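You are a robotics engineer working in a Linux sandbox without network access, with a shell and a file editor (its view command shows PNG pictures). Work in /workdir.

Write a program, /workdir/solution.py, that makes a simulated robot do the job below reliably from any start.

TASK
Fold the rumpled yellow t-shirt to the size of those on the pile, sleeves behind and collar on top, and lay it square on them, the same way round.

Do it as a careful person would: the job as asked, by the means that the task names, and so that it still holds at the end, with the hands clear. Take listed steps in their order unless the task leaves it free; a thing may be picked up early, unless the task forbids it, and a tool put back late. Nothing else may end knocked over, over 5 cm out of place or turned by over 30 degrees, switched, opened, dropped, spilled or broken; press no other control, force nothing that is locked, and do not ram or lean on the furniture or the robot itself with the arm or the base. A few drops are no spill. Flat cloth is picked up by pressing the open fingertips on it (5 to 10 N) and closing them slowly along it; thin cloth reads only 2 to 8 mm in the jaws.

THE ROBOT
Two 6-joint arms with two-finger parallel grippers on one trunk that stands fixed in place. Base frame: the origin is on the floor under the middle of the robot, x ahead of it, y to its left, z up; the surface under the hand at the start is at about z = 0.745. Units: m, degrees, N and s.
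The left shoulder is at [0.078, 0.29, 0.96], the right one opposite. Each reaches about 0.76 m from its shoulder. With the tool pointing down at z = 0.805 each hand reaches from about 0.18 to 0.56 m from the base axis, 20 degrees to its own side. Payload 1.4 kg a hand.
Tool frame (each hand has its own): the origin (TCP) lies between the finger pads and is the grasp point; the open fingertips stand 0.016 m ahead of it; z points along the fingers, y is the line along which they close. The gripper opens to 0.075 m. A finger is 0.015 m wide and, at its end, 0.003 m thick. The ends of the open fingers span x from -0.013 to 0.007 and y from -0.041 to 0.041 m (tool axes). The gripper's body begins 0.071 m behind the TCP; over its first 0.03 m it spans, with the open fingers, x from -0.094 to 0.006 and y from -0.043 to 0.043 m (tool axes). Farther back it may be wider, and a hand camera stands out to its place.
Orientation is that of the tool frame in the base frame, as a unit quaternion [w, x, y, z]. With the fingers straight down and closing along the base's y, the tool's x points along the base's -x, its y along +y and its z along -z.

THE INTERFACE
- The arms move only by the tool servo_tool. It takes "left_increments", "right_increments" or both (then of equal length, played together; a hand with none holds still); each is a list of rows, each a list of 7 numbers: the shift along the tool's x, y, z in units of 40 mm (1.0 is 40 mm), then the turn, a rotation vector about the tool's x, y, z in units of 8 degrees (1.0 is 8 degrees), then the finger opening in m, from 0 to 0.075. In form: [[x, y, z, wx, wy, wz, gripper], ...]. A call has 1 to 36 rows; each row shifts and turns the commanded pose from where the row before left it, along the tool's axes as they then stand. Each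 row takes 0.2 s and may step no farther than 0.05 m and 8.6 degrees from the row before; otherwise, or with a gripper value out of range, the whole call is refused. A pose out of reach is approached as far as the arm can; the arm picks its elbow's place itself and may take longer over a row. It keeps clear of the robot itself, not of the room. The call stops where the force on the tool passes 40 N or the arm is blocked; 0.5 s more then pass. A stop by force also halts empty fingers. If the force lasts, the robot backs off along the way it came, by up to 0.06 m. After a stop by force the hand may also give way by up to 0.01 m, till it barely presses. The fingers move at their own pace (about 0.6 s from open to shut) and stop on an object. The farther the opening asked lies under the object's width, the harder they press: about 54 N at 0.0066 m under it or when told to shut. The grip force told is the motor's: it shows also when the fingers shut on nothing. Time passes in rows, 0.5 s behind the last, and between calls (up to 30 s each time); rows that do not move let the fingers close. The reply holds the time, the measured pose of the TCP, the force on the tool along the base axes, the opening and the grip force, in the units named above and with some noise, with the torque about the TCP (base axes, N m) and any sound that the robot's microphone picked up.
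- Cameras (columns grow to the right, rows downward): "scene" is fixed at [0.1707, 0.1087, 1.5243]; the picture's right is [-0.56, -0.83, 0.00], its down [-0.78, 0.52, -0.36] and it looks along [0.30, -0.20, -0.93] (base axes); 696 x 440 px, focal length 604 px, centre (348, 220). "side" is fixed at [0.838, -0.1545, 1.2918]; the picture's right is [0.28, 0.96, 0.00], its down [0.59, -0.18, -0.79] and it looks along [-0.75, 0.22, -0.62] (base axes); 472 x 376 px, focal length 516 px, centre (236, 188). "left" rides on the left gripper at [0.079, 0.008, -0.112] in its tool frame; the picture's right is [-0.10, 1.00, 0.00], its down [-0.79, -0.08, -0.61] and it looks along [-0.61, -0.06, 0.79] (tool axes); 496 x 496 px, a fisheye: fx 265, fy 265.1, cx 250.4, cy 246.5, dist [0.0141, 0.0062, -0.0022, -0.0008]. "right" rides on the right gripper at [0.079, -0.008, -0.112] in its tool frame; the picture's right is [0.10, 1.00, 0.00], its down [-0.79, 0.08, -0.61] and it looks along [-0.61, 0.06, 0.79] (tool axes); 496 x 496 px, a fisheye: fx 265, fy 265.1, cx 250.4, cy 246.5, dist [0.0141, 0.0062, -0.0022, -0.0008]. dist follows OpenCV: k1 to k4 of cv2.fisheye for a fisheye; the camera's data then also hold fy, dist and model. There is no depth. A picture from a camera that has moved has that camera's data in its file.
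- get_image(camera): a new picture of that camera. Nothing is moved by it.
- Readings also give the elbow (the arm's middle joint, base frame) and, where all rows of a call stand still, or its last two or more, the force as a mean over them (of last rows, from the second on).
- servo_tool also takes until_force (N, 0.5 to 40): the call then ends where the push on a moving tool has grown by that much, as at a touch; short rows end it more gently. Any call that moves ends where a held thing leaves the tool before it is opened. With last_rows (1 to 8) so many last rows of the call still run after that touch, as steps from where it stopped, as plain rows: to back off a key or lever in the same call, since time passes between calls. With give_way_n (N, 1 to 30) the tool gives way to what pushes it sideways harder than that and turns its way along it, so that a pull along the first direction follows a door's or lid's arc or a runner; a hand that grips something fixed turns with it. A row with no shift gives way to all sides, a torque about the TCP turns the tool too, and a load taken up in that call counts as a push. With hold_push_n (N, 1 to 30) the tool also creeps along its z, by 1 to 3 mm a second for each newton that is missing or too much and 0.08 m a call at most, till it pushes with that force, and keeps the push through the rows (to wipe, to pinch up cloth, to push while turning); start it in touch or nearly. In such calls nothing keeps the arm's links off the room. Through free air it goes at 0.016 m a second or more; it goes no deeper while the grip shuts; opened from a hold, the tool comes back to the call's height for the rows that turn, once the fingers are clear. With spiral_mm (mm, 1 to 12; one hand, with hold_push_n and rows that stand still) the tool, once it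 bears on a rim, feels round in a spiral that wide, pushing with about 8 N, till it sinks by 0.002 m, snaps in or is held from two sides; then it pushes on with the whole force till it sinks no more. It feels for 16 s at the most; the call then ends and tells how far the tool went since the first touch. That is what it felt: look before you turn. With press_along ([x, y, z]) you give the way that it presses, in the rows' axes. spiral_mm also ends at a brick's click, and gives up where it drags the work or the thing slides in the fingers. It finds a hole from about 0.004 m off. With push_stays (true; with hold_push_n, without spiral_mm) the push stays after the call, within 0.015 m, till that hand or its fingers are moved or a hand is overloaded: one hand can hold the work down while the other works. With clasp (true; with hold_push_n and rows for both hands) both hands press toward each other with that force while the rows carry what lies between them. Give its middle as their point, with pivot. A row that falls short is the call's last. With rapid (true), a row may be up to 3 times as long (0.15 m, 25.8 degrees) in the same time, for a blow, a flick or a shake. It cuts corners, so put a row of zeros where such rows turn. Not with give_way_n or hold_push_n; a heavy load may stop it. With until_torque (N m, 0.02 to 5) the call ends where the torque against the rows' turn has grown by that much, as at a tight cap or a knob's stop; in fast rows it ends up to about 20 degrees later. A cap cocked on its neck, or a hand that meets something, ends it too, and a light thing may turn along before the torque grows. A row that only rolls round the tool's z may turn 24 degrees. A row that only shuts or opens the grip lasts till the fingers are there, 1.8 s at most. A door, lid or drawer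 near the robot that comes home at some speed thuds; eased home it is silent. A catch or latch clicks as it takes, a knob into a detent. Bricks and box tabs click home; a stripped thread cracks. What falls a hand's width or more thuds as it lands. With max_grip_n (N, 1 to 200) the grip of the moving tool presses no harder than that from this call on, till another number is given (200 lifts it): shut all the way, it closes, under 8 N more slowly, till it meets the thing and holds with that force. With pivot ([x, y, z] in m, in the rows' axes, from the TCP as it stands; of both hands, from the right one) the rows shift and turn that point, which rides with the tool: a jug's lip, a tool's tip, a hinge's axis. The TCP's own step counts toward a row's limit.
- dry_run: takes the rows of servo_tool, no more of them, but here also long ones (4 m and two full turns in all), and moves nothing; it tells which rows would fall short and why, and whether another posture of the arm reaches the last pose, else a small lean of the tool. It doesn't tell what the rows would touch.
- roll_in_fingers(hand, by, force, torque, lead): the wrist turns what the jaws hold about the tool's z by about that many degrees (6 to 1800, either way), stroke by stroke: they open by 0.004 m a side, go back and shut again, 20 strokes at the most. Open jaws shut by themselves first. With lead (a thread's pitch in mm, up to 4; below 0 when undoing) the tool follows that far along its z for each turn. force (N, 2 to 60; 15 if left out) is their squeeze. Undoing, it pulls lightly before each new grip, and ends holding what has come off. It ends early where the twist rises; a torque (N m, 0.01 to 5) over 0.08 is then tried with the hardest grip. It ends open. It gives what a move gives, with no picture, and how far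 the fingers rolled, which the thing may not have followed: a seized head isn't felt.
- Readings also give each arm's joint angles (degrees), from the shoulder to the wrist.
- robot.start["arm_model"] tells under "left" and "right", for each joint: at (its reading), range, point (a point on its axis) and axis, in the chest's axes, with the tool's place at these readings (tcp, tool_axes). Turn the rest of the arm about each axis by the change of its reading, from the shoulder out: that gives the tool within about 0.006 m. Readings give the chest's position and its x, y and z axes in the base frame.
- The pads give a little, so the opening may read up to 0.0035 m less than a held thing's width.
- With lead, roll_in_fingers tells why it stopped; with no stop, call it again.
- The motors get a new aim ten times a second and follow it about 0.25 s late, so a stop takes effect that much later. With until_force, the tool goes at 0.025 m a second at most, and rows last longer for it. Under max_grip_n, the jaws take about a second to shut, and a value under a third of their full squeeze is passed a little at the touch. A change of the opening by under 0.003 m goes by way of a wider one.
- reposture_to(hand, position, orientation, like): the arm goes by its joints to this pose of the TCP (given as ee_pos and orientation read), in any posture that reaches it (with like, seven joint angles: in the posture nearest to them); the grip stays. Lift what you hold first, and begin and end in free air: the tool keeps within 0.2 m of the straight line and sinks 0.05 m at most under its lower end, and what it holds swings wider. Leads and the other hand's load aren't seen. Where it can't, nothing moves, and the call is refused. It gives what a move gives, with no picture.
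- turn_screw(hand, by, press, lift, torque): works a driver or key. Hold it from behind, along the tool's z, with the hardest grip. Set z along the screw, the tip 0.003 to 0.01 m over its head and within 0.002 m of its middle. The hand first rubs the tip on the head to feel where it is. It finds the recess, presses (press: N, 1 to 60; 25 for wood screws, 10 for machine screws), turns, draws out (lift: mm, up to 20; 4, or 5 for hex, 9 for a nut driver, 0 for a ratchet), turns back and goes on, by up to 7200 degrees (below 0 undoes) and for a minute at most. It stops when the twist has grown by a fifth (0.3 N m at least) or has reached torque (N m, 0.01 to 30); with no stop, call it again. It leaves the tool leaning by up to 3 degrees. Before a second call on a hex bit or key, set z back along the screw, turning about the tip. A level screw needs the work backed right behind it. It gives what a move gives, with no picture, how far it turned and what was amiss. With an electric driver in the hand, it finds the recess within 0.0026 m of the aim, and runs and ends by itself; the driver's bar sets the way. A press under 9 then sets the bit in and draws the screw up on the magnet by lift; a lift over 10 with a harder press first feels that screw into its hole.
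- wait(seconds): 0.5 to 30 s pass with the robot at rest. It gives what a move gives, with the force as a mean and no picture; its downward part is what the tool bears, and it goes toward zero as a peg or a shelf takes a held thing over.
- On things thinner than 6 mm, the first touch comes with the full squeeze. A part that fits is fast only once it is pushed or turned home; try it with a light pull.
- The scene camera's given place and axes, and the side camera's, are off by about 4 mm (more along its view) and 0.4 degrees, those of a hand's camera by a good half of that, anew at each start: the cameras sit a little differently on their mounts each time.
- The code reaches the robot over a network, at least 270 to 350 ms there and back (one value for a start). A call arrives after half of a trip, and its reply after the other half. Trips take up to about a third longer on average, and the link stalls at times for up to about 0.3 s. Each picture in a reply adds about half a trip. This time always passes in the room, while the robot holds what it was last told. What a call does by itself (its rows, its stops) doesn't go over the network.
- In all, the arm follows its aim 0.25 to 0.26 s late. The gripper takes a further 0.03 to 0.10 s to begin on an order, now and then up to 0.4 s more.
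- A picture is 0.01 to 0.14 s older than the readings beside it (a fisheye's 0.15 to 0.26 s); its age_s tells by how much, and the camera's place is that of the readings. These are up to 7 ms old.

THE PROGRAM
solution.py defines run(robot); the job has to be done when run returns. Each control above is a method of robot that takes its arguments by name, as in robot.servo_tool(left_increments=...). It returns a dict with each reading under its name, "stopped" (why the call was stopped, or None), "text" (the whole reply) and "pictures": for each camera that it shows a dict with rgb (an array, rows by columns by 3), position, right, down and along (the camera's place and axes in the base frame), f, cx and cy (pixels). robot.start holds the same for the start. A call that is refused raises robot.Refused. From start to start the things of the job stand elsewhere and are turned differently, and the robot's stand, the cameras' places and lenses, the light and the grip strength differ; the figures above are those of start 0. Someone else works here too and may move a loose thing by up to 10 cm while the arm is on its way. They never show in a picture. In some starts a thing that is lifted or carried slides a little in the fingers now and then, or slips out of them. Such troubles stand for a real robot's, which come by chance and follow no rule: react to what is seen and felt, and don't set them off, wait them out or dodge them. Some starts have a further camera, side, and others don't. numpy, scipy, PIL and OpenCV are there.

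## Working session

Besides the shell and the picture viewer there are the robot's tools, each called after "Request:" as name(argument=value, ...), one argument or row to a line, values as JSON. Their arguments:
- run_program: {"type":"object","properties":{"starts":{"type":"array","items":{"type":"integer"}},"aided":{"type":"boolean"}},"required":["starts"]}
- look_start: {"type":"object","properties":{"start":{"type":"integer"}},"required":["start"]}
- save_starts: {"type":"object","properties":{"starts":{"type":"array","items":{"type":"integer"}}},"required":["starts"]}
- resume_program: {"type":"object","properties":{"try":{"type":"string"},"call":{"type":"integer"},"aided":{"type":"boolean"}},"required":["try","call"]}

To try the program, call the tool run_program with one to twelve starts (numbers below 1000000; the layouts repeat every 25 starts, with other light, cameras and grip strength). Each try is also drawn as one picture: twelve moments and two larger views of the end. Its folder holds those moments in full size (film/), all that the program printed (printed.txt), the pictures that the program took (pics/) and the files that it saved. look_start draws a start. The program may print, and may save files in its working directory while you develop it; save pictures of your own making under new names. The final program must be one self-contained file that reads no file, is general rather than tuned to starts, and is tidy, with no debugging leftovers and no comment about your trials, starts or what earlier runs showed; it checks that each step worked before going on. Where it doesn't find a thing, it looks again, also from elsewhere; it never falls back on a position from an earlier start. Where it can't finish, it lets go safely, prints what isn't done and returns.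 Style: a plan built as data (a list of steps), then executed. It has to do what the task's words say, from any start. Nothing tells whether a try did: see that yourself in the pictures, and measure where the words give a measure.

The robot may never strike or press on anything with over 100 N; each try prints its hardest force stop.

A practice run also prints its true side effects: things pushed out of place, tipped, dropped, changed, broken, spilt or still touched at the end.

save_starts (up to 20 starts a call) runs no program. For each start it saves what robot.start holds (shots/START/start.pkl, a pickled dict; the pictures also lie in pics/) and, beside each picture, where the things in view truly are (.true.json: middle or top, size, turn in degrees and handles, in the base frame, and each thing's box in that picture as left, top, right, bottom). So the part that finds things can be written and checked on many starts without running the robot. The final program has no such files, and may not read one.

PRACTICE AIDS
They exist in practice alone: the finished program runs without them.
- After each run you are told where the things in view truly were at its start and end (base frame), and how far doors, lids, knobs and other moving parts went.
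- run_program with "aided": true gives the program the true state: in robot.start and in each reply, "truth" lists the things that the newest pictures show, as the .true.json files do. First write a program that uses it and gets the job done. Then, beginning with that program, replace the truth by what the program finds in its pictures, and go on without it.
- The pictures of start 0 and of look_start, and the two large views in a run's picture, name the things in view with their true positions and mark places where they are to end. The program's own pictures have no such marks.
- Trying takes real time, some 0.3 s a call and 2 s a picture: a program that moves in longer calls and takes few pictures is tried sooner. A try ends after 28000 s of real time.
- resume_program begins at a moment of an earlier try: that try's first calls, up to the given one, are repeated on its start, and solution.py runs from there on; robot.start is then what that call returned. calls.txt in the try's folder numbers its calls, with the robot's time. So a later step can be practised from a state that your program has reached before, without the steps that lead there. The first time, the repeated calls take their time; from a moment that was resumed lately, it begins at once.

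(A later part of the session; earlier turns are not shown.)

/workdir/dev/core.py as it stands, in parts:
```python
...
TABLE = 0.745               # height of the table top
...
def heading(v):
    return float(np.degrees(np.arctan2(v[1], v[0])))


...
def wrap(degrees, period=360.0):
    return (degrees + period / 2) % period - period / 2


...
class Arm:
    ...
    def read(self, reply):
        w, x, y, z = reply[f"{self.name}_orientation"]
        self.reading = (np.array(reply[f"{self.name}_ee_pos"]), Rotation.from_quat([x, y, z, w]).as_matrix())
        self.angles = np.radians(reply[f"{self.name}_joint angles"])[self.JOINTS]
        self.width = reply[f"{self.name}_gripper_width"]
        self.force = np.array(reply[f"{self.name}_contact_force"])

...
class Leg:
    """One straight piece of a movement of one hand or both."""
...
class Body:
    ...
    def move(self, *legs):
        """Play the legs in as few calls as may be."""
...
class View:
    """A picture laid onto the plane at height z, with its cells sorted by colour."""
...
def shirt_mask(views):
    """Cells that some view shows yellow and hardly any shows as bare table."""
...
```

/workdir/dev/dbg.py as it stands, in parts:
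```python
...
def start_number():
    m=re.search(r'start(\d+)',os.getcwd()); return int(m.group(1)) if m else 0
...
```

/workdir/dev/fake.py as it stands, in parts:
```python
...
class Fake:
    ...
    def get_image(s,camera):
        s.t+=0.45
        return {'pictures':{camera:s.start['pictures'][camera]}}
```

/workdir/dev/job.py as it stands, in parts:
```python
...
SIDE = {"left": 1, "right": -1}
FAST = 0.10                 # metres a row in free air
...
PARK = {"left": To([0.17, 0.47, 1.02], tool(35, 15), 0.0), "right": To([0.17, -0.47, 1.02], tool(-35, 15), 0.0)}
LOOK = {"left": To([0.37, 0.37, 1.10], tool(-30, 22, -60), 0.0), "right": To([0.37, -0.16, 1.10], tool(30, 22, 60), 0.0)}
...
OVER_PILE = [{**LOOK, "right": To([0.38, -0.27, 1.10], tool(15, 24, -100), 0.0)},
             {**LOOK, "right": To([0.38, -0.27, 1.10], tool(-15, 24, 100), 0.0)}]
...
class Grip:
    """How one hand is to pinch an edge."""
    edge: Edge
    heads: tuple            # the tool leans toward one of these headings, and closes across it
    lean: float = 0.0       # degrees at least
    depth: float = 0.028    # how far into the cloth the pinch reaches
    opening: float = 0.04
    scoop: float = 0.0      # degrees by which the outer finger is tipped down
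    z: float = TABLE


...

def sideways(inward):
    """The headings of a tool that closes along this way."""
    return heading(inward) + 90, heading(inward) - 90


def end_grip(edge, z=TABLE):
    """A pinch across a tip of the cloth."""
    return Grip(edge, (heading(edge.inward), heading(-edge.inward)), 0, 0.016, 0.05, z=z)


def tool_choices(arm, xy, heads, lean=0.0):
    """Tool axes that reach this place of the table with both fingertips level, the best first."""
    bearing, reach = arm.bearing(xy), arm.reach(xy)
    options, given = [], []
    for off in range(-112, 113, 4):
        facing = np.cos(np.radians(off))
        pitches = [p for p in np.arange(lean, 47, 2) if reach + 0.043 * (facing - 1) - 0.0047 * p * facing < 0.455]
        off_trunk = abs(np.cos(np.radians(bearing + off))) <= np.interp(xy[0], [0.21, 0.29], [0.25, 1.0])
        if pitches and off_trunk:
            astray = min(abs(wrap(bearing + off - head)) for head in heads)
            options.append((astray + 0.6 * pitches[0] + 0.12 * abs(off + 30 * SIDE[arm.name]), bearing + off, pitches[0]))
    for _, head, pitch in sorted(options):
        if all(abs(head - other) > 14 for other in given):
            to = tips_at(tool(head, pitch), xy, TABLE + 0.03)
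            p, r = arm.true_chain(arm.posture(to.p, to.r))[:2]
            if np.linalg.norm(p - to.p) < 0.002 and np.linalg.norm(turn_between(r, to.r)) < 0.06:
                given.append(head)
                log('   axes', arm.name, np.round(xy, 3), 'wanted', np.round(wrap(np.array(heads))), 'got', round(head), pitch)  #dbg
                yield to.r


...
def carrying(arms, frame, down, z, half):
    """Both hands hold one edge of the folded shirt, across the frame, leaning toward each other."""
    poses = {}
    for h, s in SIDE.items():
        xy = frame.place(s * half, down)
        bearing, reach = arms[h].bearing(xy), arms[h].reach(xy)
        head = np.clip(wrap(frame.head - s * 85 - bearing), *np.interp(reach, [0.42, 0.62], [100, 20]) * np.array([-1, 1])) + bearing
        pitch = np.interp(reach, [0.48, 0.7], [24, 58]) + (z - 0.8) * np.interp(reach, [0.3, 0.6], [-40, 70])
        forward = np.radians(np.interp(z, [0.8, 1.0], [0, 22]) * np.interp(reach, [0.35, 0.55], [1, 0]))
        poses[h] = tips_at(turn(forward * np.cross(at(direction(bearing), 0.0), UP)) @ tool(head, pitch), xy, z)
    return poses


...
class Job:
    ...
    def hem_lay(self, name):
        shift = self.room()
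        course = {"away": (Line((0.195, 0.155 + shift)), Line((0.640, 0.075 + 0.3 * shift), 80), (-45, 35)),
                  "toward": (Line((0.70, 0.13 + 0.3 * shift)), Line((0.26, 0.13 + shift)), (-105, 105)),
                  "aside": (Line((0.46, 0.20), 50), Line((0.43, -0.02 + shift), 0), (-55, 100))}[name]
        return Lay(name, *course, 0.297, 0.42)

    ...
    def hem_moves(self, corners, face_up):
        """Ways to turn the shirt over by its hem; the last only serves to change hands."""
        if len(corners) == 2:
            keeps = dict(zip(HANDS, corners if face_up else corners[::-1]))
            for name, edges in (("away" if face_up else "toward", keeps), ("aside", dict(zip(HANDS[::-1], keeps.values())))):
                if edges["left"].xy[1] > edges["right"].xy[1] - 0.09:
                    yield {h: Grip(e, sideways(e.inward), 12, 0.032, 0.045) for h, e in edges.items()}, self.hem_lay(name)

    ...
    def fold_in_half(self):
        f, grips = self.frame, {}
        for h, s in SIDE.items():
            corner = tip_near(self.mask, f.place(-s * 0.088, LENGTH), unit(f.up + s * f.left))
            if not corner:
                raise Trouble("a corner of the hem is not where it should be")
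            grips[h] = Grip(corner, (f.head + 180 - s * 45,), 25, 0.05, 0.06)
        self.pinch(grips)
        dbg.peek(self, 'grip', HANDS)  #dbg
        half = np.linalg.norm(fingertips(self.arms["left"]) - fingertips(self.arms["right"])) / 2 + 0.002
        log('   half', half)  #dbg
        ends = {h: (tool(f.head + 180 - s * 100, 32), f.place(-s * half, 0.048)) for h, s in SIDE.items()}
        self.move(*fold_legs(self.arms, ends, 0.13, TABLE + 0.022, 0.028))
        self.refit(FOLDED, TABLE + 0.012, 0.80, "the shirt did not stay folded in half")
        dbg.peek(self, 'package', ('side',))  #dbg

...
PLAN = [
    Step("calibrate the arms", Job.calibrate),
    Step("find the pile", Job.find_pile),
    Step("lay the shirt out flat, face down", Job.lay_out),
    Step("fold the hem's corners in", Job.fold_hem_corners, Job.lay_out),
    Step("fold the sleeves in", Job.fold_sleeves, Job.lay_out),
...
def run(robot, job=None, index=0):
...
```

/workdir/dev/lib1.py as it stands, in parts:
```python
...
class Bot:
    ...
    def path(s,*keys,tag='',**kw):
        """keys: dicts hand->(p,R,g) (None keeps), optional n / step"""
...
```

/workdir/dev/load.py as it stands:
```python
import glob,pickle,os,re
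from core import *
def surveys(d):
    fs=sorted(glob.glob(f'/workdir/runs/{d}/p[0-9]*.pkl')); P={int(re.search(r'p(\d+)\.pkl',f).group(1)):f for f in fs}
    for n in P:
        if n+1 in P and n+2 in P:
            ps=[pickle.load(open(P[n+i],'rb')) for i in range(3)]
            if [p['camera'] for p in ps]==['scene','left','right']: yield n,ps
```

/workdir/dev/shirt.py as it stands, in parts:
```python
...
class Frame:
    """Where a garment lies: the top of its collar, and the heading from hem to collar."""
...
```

```bash
cd /workdir/dev; python3 - <<'EOF'
s=open('job.py').read()
s=s.replace("pitch = np.interp(reach, [0.48, 0.7], [24, 58]) + (z - 0.8) * np.interp(reach, [0.3, 0.6], [-40, 70])","pitch = np.interp(reach, [0.5, 0.7], [24, 51]) + (z - 0.8) * np.interp(reach, [0.3, 0.6], [-40, 60])")
open('job.py','w').write(s)
s=open('fake.py').read()
s+='''    def dry_run(s,**k):
        s.t+=0.33; return {'text':'every row is in reach'}
'''
s=s.replace("return {'pictures':{camera:s.start['pictures'][camera]}}","return {'pictures':{camera:s.start['pictures'].get(camera)}}")
open('fake.py','w').write(s)
EOF
cat > ft.py <<'EOF'
import sys
from fake import *
import dbg,pickle,job,time
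from job import *
from load import surveys
seq=[ps for d in ('008_start26','017_start26') for n,ps in surveys(d)]
f=Fake(26)
def survey(self,z=TABLE+0.003):
    self.move(Leg(LOOK,FAST),Leg({},rows=2))
    ps=seq.pop(0); self.views=[View(p['picture'],z) for p in ps]; self.mask=shirt_mask(self.views)
def find_pile(self): self.pile=Frame(np.array([0.517,-0.243]),17.0)
def check(self): self.move(Leg(OVER_PILE[0],FAST),Leg(OVER_PILE[1],FAST),Leg(PARK,FAST))
Job.survey=survey
for s in PLAN:
    if s.do==Job.find_pile: s.do=find_pile
    if s.do==Job.check: s.do=check
dbg.peek=lambda *a:None
ST['once']=True; ST['variant']=sys.argv[1] if len(sys.argv)>1 else 'E'
run(f,None,1)
EOF
python3 ft.py | cut -c1-220
```

```text
STEP find the pile 0.0
STEP lay the shirt out flat, face down 0.0
#1 [0s cpu0.9 t=2.6] n=9 | l [0.37, 0.37, 1.1] e[0, 0, 0] F[0, 0, 1] w4.0 | r [0.37, -0.16, 1.1] e[0, 0, 0] F[-1, 0, 0] w4.0
   TXT ['']
MOVE? string {'left': [0.508, 0.14]}
   axes left [0.5  0.14] wanted [-179.    1.] got 0 4
#2 dry 15 ok
#3 [1s cpu1.4 t=6.8] n=15 | l [0.483, 0.143, 0.746] e[0, 0, 0] F[0, 0, 1] w4.0
   TXT ['']
#4 [2s cpu1.8 t=13.7] n=30 | l [0.329, 0.4, 0.781] e[0, 0, 0] F[0, 0, 1] w4.0 | r [0.22, -0.4, 1.05] e[0, 0, 0] F[-1, 0, 0] w4.0
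   TXT ['']
#5 [2s cpu1.8 t=15.7] n=6 | l [0.321, 0.425, 0.856] e[0, 0, 0] F[0, 0, 1] w50.0
   TXT ['']
#6 [2s cpu1.9 t=18.2] n=8 | l [0.37, 0.37, 1.1] e[0, 0, 0] F[0, 0, 1] w4.0 | r [0.37, -0.16, 1.1] e[0, 0, 0] F[-1, 0, 0] w4.0
   TXT ['']
MOVE? string {'left': [0.488, 0.174]}
   axes left [0.483 0.181] wanted [125. -55.] got -56 0
#7 dry 13 ok
#8 [3s cpu2.3 t=22.0] n=13 | l [0.471, 0.189, 0.747] e[0, 0, 0] F[0, 0, 1] w4.0
   TXT ['']
#9 [3s cpu2.7 t=28.8] n=30 | l [0.329, 0.4, 0.781] e[0, 0, 0] F[0, 0, 1] w4.0 | r [0.22, -0.4, 1.05] e[0, 0, 0] F[-1, 0, 0] w4.0
   TXT ['']
#10 [3s cpu2.7 t=30.9] n=6 | l [0.321, 0.425, 0.856] e[0, 0, 0] F[0, 0, 1] w50.0
   TXT ['']
#11 [4s cpu2.8 t=33.3] n=8 | l [0.37, 0.37, 1.1] e[0, 0, 0] F[0, 0, 1] w4.0 | r [0.37, -0.16, 1.1] e[0, 0, 0] F[-1, 0, 0] w4.0
   TXT ['']
   string 0.483
MOVE? diagonal {'left': [0.306, 0.424], 'right': [0.328, -0.058]}
   axes left [0.302 0.417] wanted [-118.   62.] got 62 0
   axes right [ 0.332 -0.051] wanted [  62. -118.] got 63 0
#12 dry 17 ok
#13 [4s cpu3.3 t=37.9] n=17 | l [0.293, 0.408, 0.752] e[0, 0, 0] F[0, 0, 1] w4.0 | r [0.33, -0.049, 0.749] e[0, 0, 0] F[-1, 0, 0] w4.0
   TXT ['']
   axes left [0.25  0.354] wanted [-105.] got -96 10
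   axes right [ 0.25  -0.094] wanted [105.] got 103 10
#14 [5s cpu3.8 t=43.3] n=23 | l [0.665, 0.359, 1.139] e[0, 0, 0] F[0, 0, 1] w4.0 | r [0.665, -0.104, 1.139] e[0, 0, 0] F[-1, 0, 0] w4.0
   TXT ['']
#15 [5s cpu4.0 t=48.4] n=21 | l [0.239, 0.37, 0.848] e[0, 0, 0] F[0, 0, 1] w35.0 | r [0.239, -0.11, 0.848] e[0, 0, 0] F[-1, 0, 0] w35.0
   TXT ['']
#16 [5s cpu4.1 t=50.2] n=5 | l [0.37, 0.37, 1.1] e[0, 0, 0] F[0, 0, 1] w4.0 | r [0.37, -0.16, 1.1] e[0, 0, 0] F[-1, 0, 0] w4.0
   TXT ['']
   fit 0.94 0.096 Lie(frame=Frame(top=array([0.44136507, 0.00045241]), head=np.float64(-38.230897651818566)), way=np.float64(131.29278941607282), offset=np.float64(0.05818062103520799)) {('hem', 1): [0.236, 0.366], ('cuf
MOVE? side {'left': [0.236, 0.366], 'right': [0.491, 0.267]}
   axes left [0.239 0.359] wanted [-71. 109.] got -70 0
MOVE? cuffs {'left': [0.491, 0.267], 'right': [0.272, -0.113]}
   axes left [0.488 0.26 ] wanted [-112.   68.] got -113 0
   axes right [ 0.269 -0.105] wanted [113. -67.] got 115 0
#17 dry 13 ok
#18 [8s cpu5.6 t=54.0] n=13 | l [0.477, 0.254, 0.747] e[0, 0, 0] F[0, 0, 1] w4.0 | r [0.262, -0.103, 0.751] e[0, 0, 0] F[-1, 0, 0] w4.0
   TXT ['']
   axes left [0.25  0.329] wanted [-105.] got -103 10
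   axes right [ 0.25  -0.089] wanted [105.] got 104 10
#19 [8s cpu5.9 t=58.9] n=20 | l [0.665, 0.334, 1.139] e[0, 0, 0] F[0, 0, 1] w4.0 | r [0.665, -0.099, 1.139] e[0, 0, 0] F[-1, 0, 0] w4.0
   TXT ['']
#20 [8s cpu6.2 t=63.9] n=21 | l [0.239, 0.345, 0.848] e[0, 0, 0] F[0, 0, 1] w35.0 | r [0.239, -0.105, 0.848] e[0, 0, 0] F[-1, 0, 0] w35.0
   TXT ['']
#21 [8s cpu6.3 t=65.8] n=5 | l [0.37, 0.37, 1.1] e[0, 0, 0] F[0, 0, 1] w4.0 | r [0.37, -0.16, 1.1] e[0, 0, 0] F[-1, 0, 0] w4.0
   TXT ['']
   flat 0.75 0.11 Frame(top=array([0.14325375, 0.11023612]), head=np.float64(-177.14556184130424)) -0.231 0.226 0
   fit 0.95 0.11 Lie(frame=Frame(top=array([0.13898457, 0.11071083]), head=np.float64(-177.2039480132833)), way=np.float64(270.0368997269046), offset=np.float64(0.08753724387280448)) {('hem', 1): [0.569, -0.025], ('hem',
MOVE? toward {'left': [0.561, 0.291], 'right': [0.569, -0.025]}
   axes left [0.55 0.28] wanted [-43. 137.] got -42 12
   axes right [ 0.558 -0.014] wanted [-133.   47.] got 46 28
#22 dry 13 ok
#23 [10s cpu7.7 t=69.5] n=13 | l [0.535, 0.279, 0.745] e[0, 0, 0] F[0, 0, 1] w4.0 | r [0.54, -0.021, 0.742] e[0, 0, 0] F[-1, 0, 0] w4.0
   TXT ['']
   axes left [0.24  0.272] wanted [-105.] got -105 10
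   axes right [ 0.24  -0.012] wanted [105.] got 106 10
#24 [11s cpu8.1 t=74.4] n=20 | l [0.684, 0.279, 1.188] e[0, 0, 0] F[0, 0, 1] w4.0 | r [0.685, -0.024, 1.187] e[0, 0, 0] F[-1, 0, 0] w4.0
   TXT ['']
#25 [11s cpu8.4 t=79.6] n=22 | l [0.229, 0.288, 0.848] e[0, 0, 0] F[0, 0, 1] w35.0 | r [0.229, -0.028, 0.848] e[0, 0, 0] F[-1, 0, 0] w35.0
   TXT ['']
#26 [11s cpu8.4 t=81.7] n=6 | l [0.37, 0.37, 1.1] e[0, 0, 0] F[0, 0, 1] w4.0 | r [0.37, -0.16, 1.1] e[0, 0, 0] F[-1, 0, 0] w4.0
   TXT ['']
   flat 0.897 0.134 Frame(top=array([0.68932127, 0.08921241]), head=np.float64(-3.2094004693401246)) -0.208 0.235 26
   fit 0.92 0.134 Lie(frame=Frame(top=array([0.69038901, 0.08013895]), head=np.float64(-3.3553677279714407)), way=np.float64(169.56625010754092), offset=np.float64(0.16734888121520028)) {('hem', 1): [0.283, 0.263], ('hem
MOVE? away {'left': [0.283, 0.264], 'right': [0.265, -0.03]}
   axes left [0.294 0.252] wanted [  40. -140.] got 40 12
   axes right [ 0.277 -0.02 ] wanted [130. -50.] got 128 12
#27 dry 17 ok
#28 [12s cpu9.9 t=86.3] n=17 | l [0.289, 0.247, 0.752] e[0, 0, 0] F[0, 0, 1] w4.0 | r [0.278, -0.025, 0.749] e[0, 0, 0] F[-1, 0, 0] w4.0
   TXT ['']
   axes left [0.684 0.212] wanted [-45.] got -44 46
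   axes right [ 0.635 -0.069] wanted [35.] got 34 36
#29 [13s cpu10.3 t=91.7] n=23 | l [0.182, 0.303, 1.194] e[0, 0, 0] F[0, 0, 1] w4.0 | r [0.186, -0.005, 1.192] e[0, 0, 0] F[-1, 0, 0] w4.0
   TXT ['']
#30 [13s cpu10.7 t=97.2] n=23 | l [0.69, 0.231, 0.843] e[0, 0, 0] F[0, 0, 1] w35.0 | r [0.636, -0.089, 0.845] e[0, 0, 0] F[-1, 0, 0] w35.0
   TXT ['']
#31 [13s cpu10.7 t=99.4] n=7 | l [0.37, 0.37, 1.1] e[0, 0, 0] F[0, 0, 1] w4.0 | r [0.37, -0.16, 1.1] e[0, 0, 0] F[-1, 0, 0] w4.0
   TXT ['']
   flat 0.903 0.138 Frame(top=array([0.23265454, 0.16758775]), head=np.float64(165.7441247016822)) -0.212 0.242 0
STEP fold the hem's corners in 99.4
   axes left [0.653 0.209] wanted [-14.] got -13 32.0
#32 dry 14 ok
#33 [14s cpu11.3 t=103.4] n=14 | l [0.634, 0.209, 0.742] e[0, 0, 0] F[0, 0, 1] w4.0
   TXT ['']
   axes left [0.628 0.086] wanted [-14.] got -13 34.0
#34 [14s cpu11.4 t=108.3] n=20 | l [0.37, 0.37, 1.1] e[0, 0, 0] F[0, 0, 1] w4.0
   TXT ['']
   axes right [ 0.598 -0.06 ] wanted [-14.] got -12 34.0
#35 dry 14 ok
#36 [14s cpu11.6 t=112.2] n=14 | r [0.581, -0.058, 0.741] e[0, 0, 0] F[-1, 0, 0] w4.0
   TXT ['']
   axes right [0.632 0.048] wanted [-14.] got 23 46.0
#37 [14s cpu11.9 t=116.9] n=19 | r [0.37, -0.16, 1.1] e[0, 0, 0] F[-1, 0, 0] w4.0
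   TXT ['']
#38 [14s cpu11.9 t=118.3] n=3 | l [0.37, 0.37, 1.1] e[0, 0, 0] F[0, 0, 1] w4.0 | r [0.37, -0.16, 1.1] e[0, 0, 0] F[-1, 0, 0] w4.0
   TXT ['']
   refit 0.926 Frame(top=array([0.24526475, 0.15214287]), head=np.float64(167.1566749390014))
STEP fold the sleeves in 118.3
   axes left [0.423 0.326] wanted [-13.] got -12 0.0
#39 dry 14 ok
#40 [15s cpu12.2 t=122.3] n=14 | l [0.415, 0.321, 0.749] e[0, 0, 0] F[0, 0, 1] w4.0
   TXT ['']
   axes left [0.363 0.082] wanted [-13.] got -12 0.0
#41 [15s cpu12.3 t=128.6] n=27 | l [0.37, 0.37, 1.1] e[0, 0, 0] F[0, 0, 1] w4.0
   TXT ['']
   axes right [ 0.344 -0.075] wanted [-13.] got -14 0.0
#42 dry 15 ok
#43 [15s cpu12.5 t=132.8] n=15 | r [0.339, -0.076, 0.749] e[0, 0, 0] F[-1, 0, 0] w4.0
   TXT ['']
   axes right [0.381 0.164] wanted [-13.] got -9 42.0
#44 [15s cpu12.7 t=139.0] n=27 | r [0.37, -0.16, 1.1] e[0, 0, 0] F[-1, 0, 0] w4.0
   TXT ['']
#45 [15s cpu12.7 t=140.4] n=3 | l [0.37, 0.37, 1.1] e[0, 0, 0] F[0, 0, 1] w4.0 | r [0.37, -0.16, 1.1] e[0, 0, 0] F[-1, 0, 0] w4.0
   TXT ['']
   refit 0.914 Frame(top=array([0.24498626, 0.15878936]), head=np.float64(167.48793013926286))
STEP fold the hem up to the collar 140.4
   axes left [0.656 0.132] wanted [-58.] got -56 43
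   axes right [0.638 0.015] wanted [32.] got 33 45
#46 dry 14 ok
#47 [16s cpu13.3 t=144.4] n=14 | l [0.632, 0.138, 0.74] e[0, 0, 0] F[0, 0, 1] w4.0 | r [0.614, 0.012, 0.739] e[0, 0, 0] F[-1, 0, 0] w4.0
   TXT ['']
   half 0.05786482587117842
#48 [16s cpu13.6 t=150.1] n=24 | l [0.267, 0.222, 0.856] e[0, 0, 0] F[0, 0, 1] w35.0 | r [0.238, 0.092, 0.856] e[0, 0, 0] F[-1, 0, 0] w35.0
   TXT ['']
#49 [16s cpu13.7 t=152.1] n=6 | l [0.37, 0.37, 1.1] e[0, 0, 0] F[0, 0, 1] w4.0 | r [0.37, -0.16, 1.1] e[0, 0, 0] F[-1, 0, 0] w4.0
   TXT ['']
   refit 0.792 Frame(top=array([0.25318319, 0.15354235]), head=np.float64(165.28612587864916))
Could not fold the hem up to the collar: the shirt did not stay folded in half. Trying again.
TROUBLE the shirt did not stay folded in half
#50 [16s cpu14.0 t=156.0] n=15 | l [0.396, 0.28, 0.81] e[0, 0, 0] F[0, 0, 1] w50.0 | r [0.396, 0.02, 0.81] e[0, 0, 0] F[-1, 0, 0] w50.0
   TXT ['']
#51 [17s cpu14.1 t=158.4] n=8 | l [0.37, 0.37, 1.1] e[0, 0, 0] F[0, 0, 1] w4.0 | r [0.37, -0.16, 1.1] e[0, 0, 0] F[-1, 0, 0] w4.0
   TXT ['']
```

```bash
cd /workdir/dev; python3 - <<'EOF'
s=open('job.py').read()
s=s.replace("astray = min(abs(wrap(bearing + off - head)) for head in heads)","astray = min(abs(wrap(bearing + off - head)) + 25 * rank for rank, head in enumerate(heads))")
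s=s.replace("heads: tuple            # the tool leans toward one of these headings, and closes across it","heads: tuple            # the tool leans toward one of these headings, rather the first, and closes across it")
s=s.replace('''def sideways(inward):
    """The headings of a tool that closes along this way."""
    return heading(inward) + 90, heading(inward) - 90


''','')
s=s.replace('''    return Grip(edge, (heading(edge.inward), heading(-edge.inward)), 0, 0.016, 0.05, z=z)''',
'''    return Grip(edge, tuple(sorted((heading(edge.inward), heading(-edge.inward)), key=abs)), 0, 0.016, 0.05, z=z)


def corner_grip(edge, twist):
    """A pinch along the diagonal of one of the hem's corners."""
    return Grip(edge, (heading(edge.inward) + twist, heading(edge.inward) - twist), 12, 0.032, 0.045)''')
s=s.replace("yield {h: Grip(e, sideways(e.inward), 12, 0.032, 0.045) for h, e in edges.items()}, self.hem_lay(name)",
"""twist = 90 if face_up == (name == "aside") else -90
                    yield {h: corner_grip(edge, SIDE[h] * twist) for h, edge in edges.items()}, self.hem_lay(name)""")
s=s.replace("(-45, 35))","(-38, 35))")
s=s.replace('''TABLE + 0.012, 0.80, "the shirt did not''','''TABLE + 0.012, 0.74, "the shirt did not''')
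open('job.py','w').write(s)
EOF
python3 ft.py E | cut -c1-200 | tail -22;  python3 ft.py A | cut -c1-200 | tail -12
cat > /workdir/solution.py <<'EOF'
import sys,os
sys.path.insert(0,'/workdir/dev')
import job,dbg
def run(robot):
    dbg.ST.update(once=True,variant='A' if dbg.start_number()%2 else 'E')
    job.TIME_LIMIT=330
    job.run(robot)
EOF
```

```text
#48 [14s cpu13.1 t=151.1] n=24 | l [0.267, 0.222, 0.856] e[0, 0, 0] F[0, 0, 1] w35.0 | r [0.238, 0.092, 0.856] e[0, 0, 0] F[-1, 0, 0] w35.0
   TXT ['']
#49 [14s cpu13.1 t=153.1] n=6 | l [0.37, 0.37, 1.1] e[0, 0, 0] F[0, 0, 1] w4.0 | r [0.37, -0.16, 1.1] e[0, 0, 0] F[-1, 0, 0] w4.0
   TXT ['']
   refit 0.792 Frame(top=array([0.25318319, 0.15354235]), head=np.float64(165.28612587864916))
STEP look at the pile again 153.1
STEP turn the shirt over onto the pile 153.1
   axes left [0.307 0.212] wanted [-105.] got -104 24
   axes right [0.273 0.076] wanted [75.] got 76 24
#50 dry 13 ok
#51 [15s cpu13.6 t=156.9] n=13 | l [0.31, 0.218, 0.75] e[0, 0, 0] F[0, 0, 1] w4.0 | r [0.275, 0.061, 0.746] e[0, 0, 0] F[-1, 0, 0] w4.0
   TXT ['']
#52 [15s cpu13.7 t=160.0] n=11 | l [0.426, 0.189, 1.074] e[0, 0, 0] F[0, 0, 1] w4.0 | r [0.389, 0.034, 1.073] e[0, 0, 0] F[-1, 0, 0] w4.0
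   TXT ['']
#53 [15s cpu13.9 t=164.2] n=17 | l [0.267, -0.232, 1.051] e[0, 0, 0] F[0, 0, 1] w4.0 | r [0.307, -0.383, 1.055] e[0, 0, 0] F[-1, 0, 0] w4.0
   TXT ['']
#54 [15s cpu14.3 t=169.7] n=23 | l [0.496, -0.163, 0.894] e[0, 0, 0] F[0, 0, 1] w50.0 | r [0.541, -0.317, 0.897] e[0, 0, 0] F[-1, 0, 0] w50.0
   TXT ['']
STEP check the result 169.7
#55 [16s cpu14.6 t=175.5] n=25 | l [0.17, 0.47, 1.02] e[0, 0, 0] F[0, 0, 1] w4.0 | r [0.17, -0.47, 1.02] e[0, 0, 0] F[-1, 0, 0] w4.0
   TXT ['']
The shirt lies folded on the pile.
#51 [14s cpu13.4 t=156.9] n=13 | l [0.452, 0.183, 0.746] e[0, 0, 0] F[0, 0, 1] w4.0 | r [0.416, 0.022, 0.744] e[0, 0, 0] F[-1, 0, 0] w4.0
   TXT ['']
#52 [14s cpu13.5 t=160.0] n=11 | l [0.348, 0.209, 1.074] e[0, 0, 0] F[0, 0, 1] w4.0 | r [0.312, 0.052, 1.073] e[0, 0, 0] F[-1, 0, 0] w4.0
   TXT ['']
#53 [14s cpu13.8 t=164.4] n=18 | l [0.495, -0.158, 1.039] e[0, 0, 0] F[0, 0, 1] w4.0 | r [0.539, -0.32, 1.044] e[0, 0, 0] F[-1, 0, 0] w4.0
   TXT ['']
#54 [15s cpu14.1 t=169.9] n=23 | l [0.269, -0.234, 0.895] e[0, 0, 0] F[0, 0, 1] w50.0 | r [0.314, -0.387, 0.897] e[0, 0, 0] F[-1, 0, 0] w50.0
   TXT ['']
STEP check the result 169.9
#55 [15s cpu14.4 t=175.9] n=26 | l [0.17, 0.47, 1.02] e[0, 0, 0] F[0, 0, 1] w4.0 | r [0.17, -0.47, 1.02] e[0, 0, 0] F[-1, 0, 0] w4.0
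   TXT ['']
The shirt lies folded on the pile.
```

Request:
run_program(
  starts=[25,26,27,30,31,32],
  aided=true,
)

```text
start 25: the program ran to its end; ended at 349 s after 135 calls; force stops 1, the hardest at 40 N; side effects: none; picture: runs/019_start25/film.png
truly, at the start (base frame, m): small yellow t-shirt middle [0.385, 0.145, 0.779], its own corners (two of the hem, then the upper outer ends) [[0.317, 0.145, 0.747], [0.374, 0.146, 0.746], [0.415, 0.051, 0.746], [0.327, 0.227, 0.751]], the middle of its top edge [0.477, 0.139, 0.746], 21% lying open; folded red t-shirt middle [0.363, -0.279, 0.776], turned -106.0 degrees; folded blue t-shirt middle [0.361, -0.275, 0.755], turned -109.0 degrees
truly, at the end (base frame, m): small yellow t-shirt middle [0.393, 0.134, 0.751], its own corners (two of the hem, then the upper outer ends) [[0.595, -0.023, 0.747], [0.58, 0.29, 0.752], [0.286, 0.366, 0.752], [0.272, -0.082, 0.755]], the middle of its top edge [0.381, 0.141, 0.77], 72% lying open; folded red t-shirt middle [0.363, -0.279, 0.776], turned -106.0 degrees; folded blue t-shirt middle [0.361, -0.275, 0.755], turned -109.0 degrees
Could not lay the shirt out flat, face down: stopped in row 21 (right hand): the arm was blocked (arm near the robot's body); the commanded pose is now the measured one. Trying again.
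Could not lay the shirt out flat, face down: stopped in row 9 (right hand): the arm was blocked (arm near the robot's body); the commanded pose is now the measured one. Trying again.
Could not lay the shirt out flat, face down: stopped in row 12 (left hand): the force on the tool passed its limit at 40 N (the readings are from after the stop); the commanded pose is now the measured one. Trying again.
Stopped, as the shirt did not come to lie flat in time. Not done: lay the shirt out flat, face down; fold the hem's corners in; fold the sleeves in; fold the hem up to the collar; look at the pile again; turn the shirt over onto the pile; check the result.

start 26: the program ran to its end; ended at 342 s after 193 calls; force stops 2, the hardest at 40 N; side effects: none; picture: runs/019_start26/film.png
truly, at the start (base frame, m): small yellow t-shirt middle [0.386, 0.139, 0.779], its own corners (two of the hem, then the upper outer ends) [[0.377, 0.102, 0.747], [0.364, 0.159, 0.747], [0.374, 0.238, 0.746], [0.441, 0.103, 0.746]], the middle of its top edge [0.38, 0.17, 0.803], 19% lying open; folded red t-shirt middle [0.408, -0.277, 0.776], turned -73.0 degrees; folded blue t-shirt middle [0.406, -0.27, 0.755], turned -75.0 degrees
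truly, at the end (base frame, m): small yellow t-shirt middle [0.386, 0.139, 0.779], its own corners (two of the hem, then the upper outer ends) [[0.377, 0.102, 0.747], [0.364, 0.159, 0.747], [0.374, 0.238, 0.746], [0.441, 0.103, 0.746]], the middle of its top edge [0.38, 0.171, 0.803], 19% lying open; folded red t-shirt middle [0.408, -0.277, 0.776], turned -73.0 degrees; folded blue t-shirt middle [0.406, -0.27, 0.755], turned -75.0 degrees
Could not lay the shirt out flat, face down: a pinch came up empty. Trying again.
Could not lay the shirt out flat, face down: a pinch came up empty. Trying again.
Could not lay the shirt out flat, face down: a pinch came up empty. Trying again.
Could not lay the shirt out flat, face down: a pinch came up empty. Trying again.
Could not lay the shirt out flat, face down: stopped in row 13 (left hand): the force on the tool passed its limit at 40 N (the readings are from after the stop); the commanded pose is now the measured one. Trying again.
Could not lay the shirt out flat, face down: a pinch came up empty. Trying again.
Could not lay the shirt out flat, face down: a pinch came up empty. Trying again.
Could not lay the shirt out flat, face down: a pinch came up empty. Trying again.
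Could not lay the shirt out flat, face down: a pinch came up empty. Trying again.
Could not lay the shirt out flat, face down: stopped in row 16 (left hand): the force on the tool passed its limit at 40 N (the readings are from after the stop); the commanded pose is now the measured one. Trying again.
Could not lay the shirt out flat, face down: a pinch came up empty. Trying again.
Could not lay the shirt out flat, face down: a pinch came up empty. Trying again.
Could not lay the shirt out flat, face down: a pinch came up empty. Trying again.
Could not lay the shirt out flat, face down: a pinch came up empty. Trying again.
Could not lay the shirt out flat, face down: a pinch came up empty. Trying again.
Could not lay the shirt out flat, face down: a pinch came up empty. Trying again.
Could not lay the shirt out flat, face down: a pinch came up empty. Trying again.
Could not lay the shirt out flat, face down: a pinch came up empty. Trying again.
Could not lay the shirt out flat, face down: a pinch came up empty. Trying again.
Could not lay the shirt out flat, face down: a pinch came up empty. Trying again.
Could not lay the shirt out flat, face down: a pinch came up empty. Trying again.
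Stopped, as the shirt did not come to lie flat in time. Not done: lay the shirt out flat, face down; fold the hem's corners in; fold the sleeves in; fold the hem up to the collar; look at the pile again; turn the shirt over onto the pile; check the result.

start 27: the program ran to its end; ended at 344 s after 138 calls; force stops 1, the hardest at 40 N; side effects: none; picture: runs/019_start27/film.png
truly, at the start (base frame, m): small yellow t-shirt middle [0.385, 0.145, 0.779], its own corners (two of the hem, then the upper outer ends) [[0.317, 0.146, 0.747], [0.373, 0.146, 0.746], [0.415, 0.051, 0.746], [0.327, 0.227, 0.751]], the middle of its top edge [0.477, 0.14, 0.746], 21% lying open; folded red t-shirt middle [0.336, -0.274, 0.776], turned -91.0 degrees; folded blue t-shirt middle [0.334, -0.273, 0.755], turned -94.0 degrees
truly, at the end (base frame, m): small yellow t-shirt middle [0.395, 0.146, 0.759], its own corners (two of the hem, then the upper outer ends) [[0.3, 0.389, 0.768], [0.328, 0.109, 0.759], [0.47, -0.024, 0.747], [0.46, 0.128, 0.772]], the middle of its top edge [0.504, 0.064, 0.747], 40% lying open; folded red t-shirt middle [0.336, -0.274, 0.776], turned -91.0 degrees; folded blue t-shirt middle [0.334, -0.273, 0.755], turned -94.0 degrees
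Could not lay the shirt out flat, face down: stopped in row 18 (left hand): the force on the tool passed its limit at 40 N (the readings are from after the stop); the commanded pose is now the measured one. Trying again.
Stopped, as the shirt did not come to lie flat in time. Not done: lay the shirt out flat, face down; fold the hem's corners in; fold the sleeves in; fold the hem up to the collar; look at the pile again; turn the shirt over onto the pile; check the result.

start 30: the program ran to its end; ended at 350 s after 149 calls; force stops 0; side effects: none; picture: runs/019_start30/film.png
truly, at the start (base frame, m): small yellow t-shirt middle [0.436, 0.139, 0.779], its own corners (two of the hem, then the upper outer ends) [[0.427, 0.102, 0.747], [0.414, 0.159, 0.747], [0.424, 0.238, 0.746], [0.491, 0.103, 0.746]], the middle of its top edge [0.43, 0.17, 0.803], 19% lying open; folded red t-shirt middle [0.434, -0.286, 0.776], turned -91.0 degrees; folded blue t-shirt middle [0.433, -0.285, 0.755], turned -93.0 degrees
truly, at the end (base frame, m): small yellow t-shirt middle [0.373, 0.104, 0.751], its own corners (two of the hem, then the upper outer ends) [[0.597, 0.234, 0.747], [0.574, -0.072, 0.752], [0.274, -0.108, 0.758], [0.246, 0.305, 0.749]], the middle of its top edge [0.325, 0.12, 0.751], 77% lying open; folded red t-shirt middle [0.434, -0.286, 0.776], turned -91.0 degrees; folded blue t-shirt middle [0.433, -0.285, 0.755], turned -93.0 degrees
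Could not lay the shirt out flat, face down: stopped in row 8 (right hand): the arm was blocked (arm near the robot's body); the commanded pose is now the measured one. Trying again.
Could not lay the shirt out flat, face down: stopped in row 8 (right hand): the arm was blocked (arm near the robot's body); the commanded pose is now the measured one. Trying again.
Could not lay the shirt out flat, face down: stopped in row 8 (right hand): the arm was blocked (arm near the robot's body); the commanded pose is now the measured one. Trying again.
Could not lay the shirt out flat, face down: stopped in row 8 (right hand): the arm was blocked (arm near the robot's body); the commanded pose is now the measured one. Trying again.
Stopped, as the shirt did not come to lie flat in time. Not done: lay the shirt out flat, face down; fold the hem's corners in; fold the sleeves in; fold the hem up to the collar; look at the pile again; turn the shirt over onto the pile; check the result.

start 31: the program ran to its end; ended at 346 s after 143 calls; force stops 0; side effects: none; picture: runs/019_start31/film.png
truly, at the start (base frame, m): small yellow t-shirt middle [0.375, 0.135, 0.779], its own corners (two of the hem, then the upper outer ends) [[0.443, 0.134, 0.747], [0.387, 0.134, 0.746], [0.345, 0.229, 0.746], [0.433, 0.053, 0.751]], the middle of its top edge [0.283, 0.14, 0.746], 21% lying open; folded red t-shirt middle [0.405, -0.286, 0.776], turned -84.0 degrees; folded blue t-shirt middle [0.405, -0.28, 0.755], turned -87.0 degrees
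truly, at the end (base frame, m): small yellow t-shirt middle [0.394, 0.131, 0.76], its own corners (two of the hem, then the upper outer ends) [[0.422, 0.208, 0.747], [0.33, 0.388, 0.752], [0.406, 0.155, 0.746], [0.441, -0.096, 0.75]], the middle of its top edge [0.453, 0.013, 0.747], 42% lying open; folded red t-shirt middle [0.405, -0.286, 0.776], turned -84.0 degrees; folded blue t-shirt middle [0.405, -0.28, 0.755], turned -87.0 degrees
Could not lay the shirt out flat, face down: stopped in row 9 (right hand): the arm was blocked (arm near the robot's body); the commanded pose is now the measured one. Trying again.
Could not lay the shirt out flat, face down: stopped in row 9 (right hand): the arm was blocked (arm near the robot's body); the commanded pose is now the measured one. Trying again.
Could not lay the shirt out flat, face down: stopped in row 9 (right hand): the arm was blocked (arm near the robot's body); the commanded pose is now the measured one. Trying again.
Could not lay the shirt out flat, face down: stopped in row 9 (right hand): the arm was blocked (arm near the robot's body); the commanded pose is now the measured one. Trying again.
Stopped, as the shirt did not come to lie flat in time. Not done: lay the shirt out flat, face down; fold the hem's corners in; fold the sleeves in; fold the hem up to the collar; look at the pile again; turn the shirt over onto the pile; check the result.

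start 32: the program ran to its end; ended at 339 s after 142 calls; force stops 0; side effects: none; picture: runs/019_start32/film.png
truly, at the start (base frame, m): small yellow t-shirt middle [0.374, 0.14, 0.779], its own corners (two of the hem, then the upper outer ends) [[0.383, 0.177, 0.747], [0.396, 0.12, 0.747], [0.386, 0.041, 0.746], [0.319, 0.177, 0.746]], the middle of its top edge [0.38, 0.109, 0.803], 19% lying open; folded red t-shirt middle [0.399, -0.279, 0.776], turned -104.0 degrees; folded blue t-shirt middle [0.398, -0.277, 0.755], turned -107.0 degrees
truly, at the end (base frame, m): small yellow t-shirt middle [0.328, 0.135, 0.751], its own corners (two of the hem, then the upper outer ends) [[0.248, 0.379, 0.775], [0.39, 0.189, 0.756], [0.217, -0.121, 0.753], [0.516, 0.252, 0.753]], the middle of its top edge [0.438, 0.008, 0.747], 66% lying open; folded red t-shirt middle [0.399, -0.279, 0.776], turned -104.0 degrees; folded blue t-shirt middle [0.398, -0.277, 0.755], turned -107.0 degrees
Could not lay the shirt out flat, face down: a pinch came up empty. Trying again.
Could not lay the shirt out flat, face down: a pose was out of reach. Trying again.
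Could not lay the shirt out flat, face down: stopped in row 16 (right hand): the held thing left the tool; the commanded pose is now the measured one. Trying again.
Stopped, as the shirt did not come to lie flat in time. Not done: lay the shirt out flat, face down; fold the hem's corners in; fold the sleeves in; fold the hem up to the collar; look at the pile again; turn the shirt over onto the pile; check the result.
```

```bash
cd /workdir; ls; ls dev runs | head -120; wc -l dev/*.py; cat solution.py
```

```text
dev
pics
runs
shots
solution.py
start0
dev:
__pycache__
act.py
core.py
core_v1.py
dbg.py
exp014.py
exp017.py
fake.py
ft.py
job.py
kin.py
lib0.py
lib1.py
load.py
m_left.png
m_right.png
m_scene.png
mont.py
reg.pkl
reg.py
s.png
sheet.py
shirt.py
shirt_v1.py
surv.py
t1.py
t10.py
t2.py
t3.py
t4.py
t5.py
t6.py
t7.py
t8.py
t9.py
vis.py

runs:
002_start0
004_start0
004_start1
004_start6
004_start7
005_start0
005_start1
005_start10
005_start11
005_start2
005_start3
005_start4
005_start5
005_start6
005_start7
005_start8
005_start9
006_start0
007_start0
007_start1
007_start10
007_start5
007_start6
007_start7
008_start25
008_start26
008_start30
008_start31
008_start32
008_start35
009_start0
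010_start26
011_start26
012_start0
013_start26
014_start26
015_start0
016_start26
017_start26
018_start0
019_start25
019_start26
019_start27
019_start30
019_start31
019_start32
   239 dev/act.py
   467 dev/core.py
   424 dev/core_v1.py
    75 dev/dbg.py
    55 dev/exp014.py
    59 dev/exp017.py
    36 dev/fake.py
    19 dev/ft.py
   552 dev/job.py
    41 dev/kin.py
    48 dev/lib0.py
    70 dev/lib1.py
     8 dev/load.py
    20 dev/mont.py
    73 dev/reg.py
    15 dev/sheet.py
   260 dev/shirt.py
   146 dev/shirt_v1.py
    22 dev/surv.py
    16 dev/t1.py
    16 dev/t10.py
    13 dev/t2.py
    57 dev/t3.py
    17 dev/t4.py
    14 dev/t5.py
    22 dev/t6.py
    10 dev/t7.py
    11 dev/t8.py
     8 dev/t9.py
    17 dev/vis.py
  2830 total
import sys,os
sys.path.insert(0,'/workdir/dev')
import job,dbg
def run(robot):
    dbg.ST.update(once=True,variant='A' if dbg.start_number()%2 else 'E')
    job.TIME_LIMIT=330
    job.run(robot)
```

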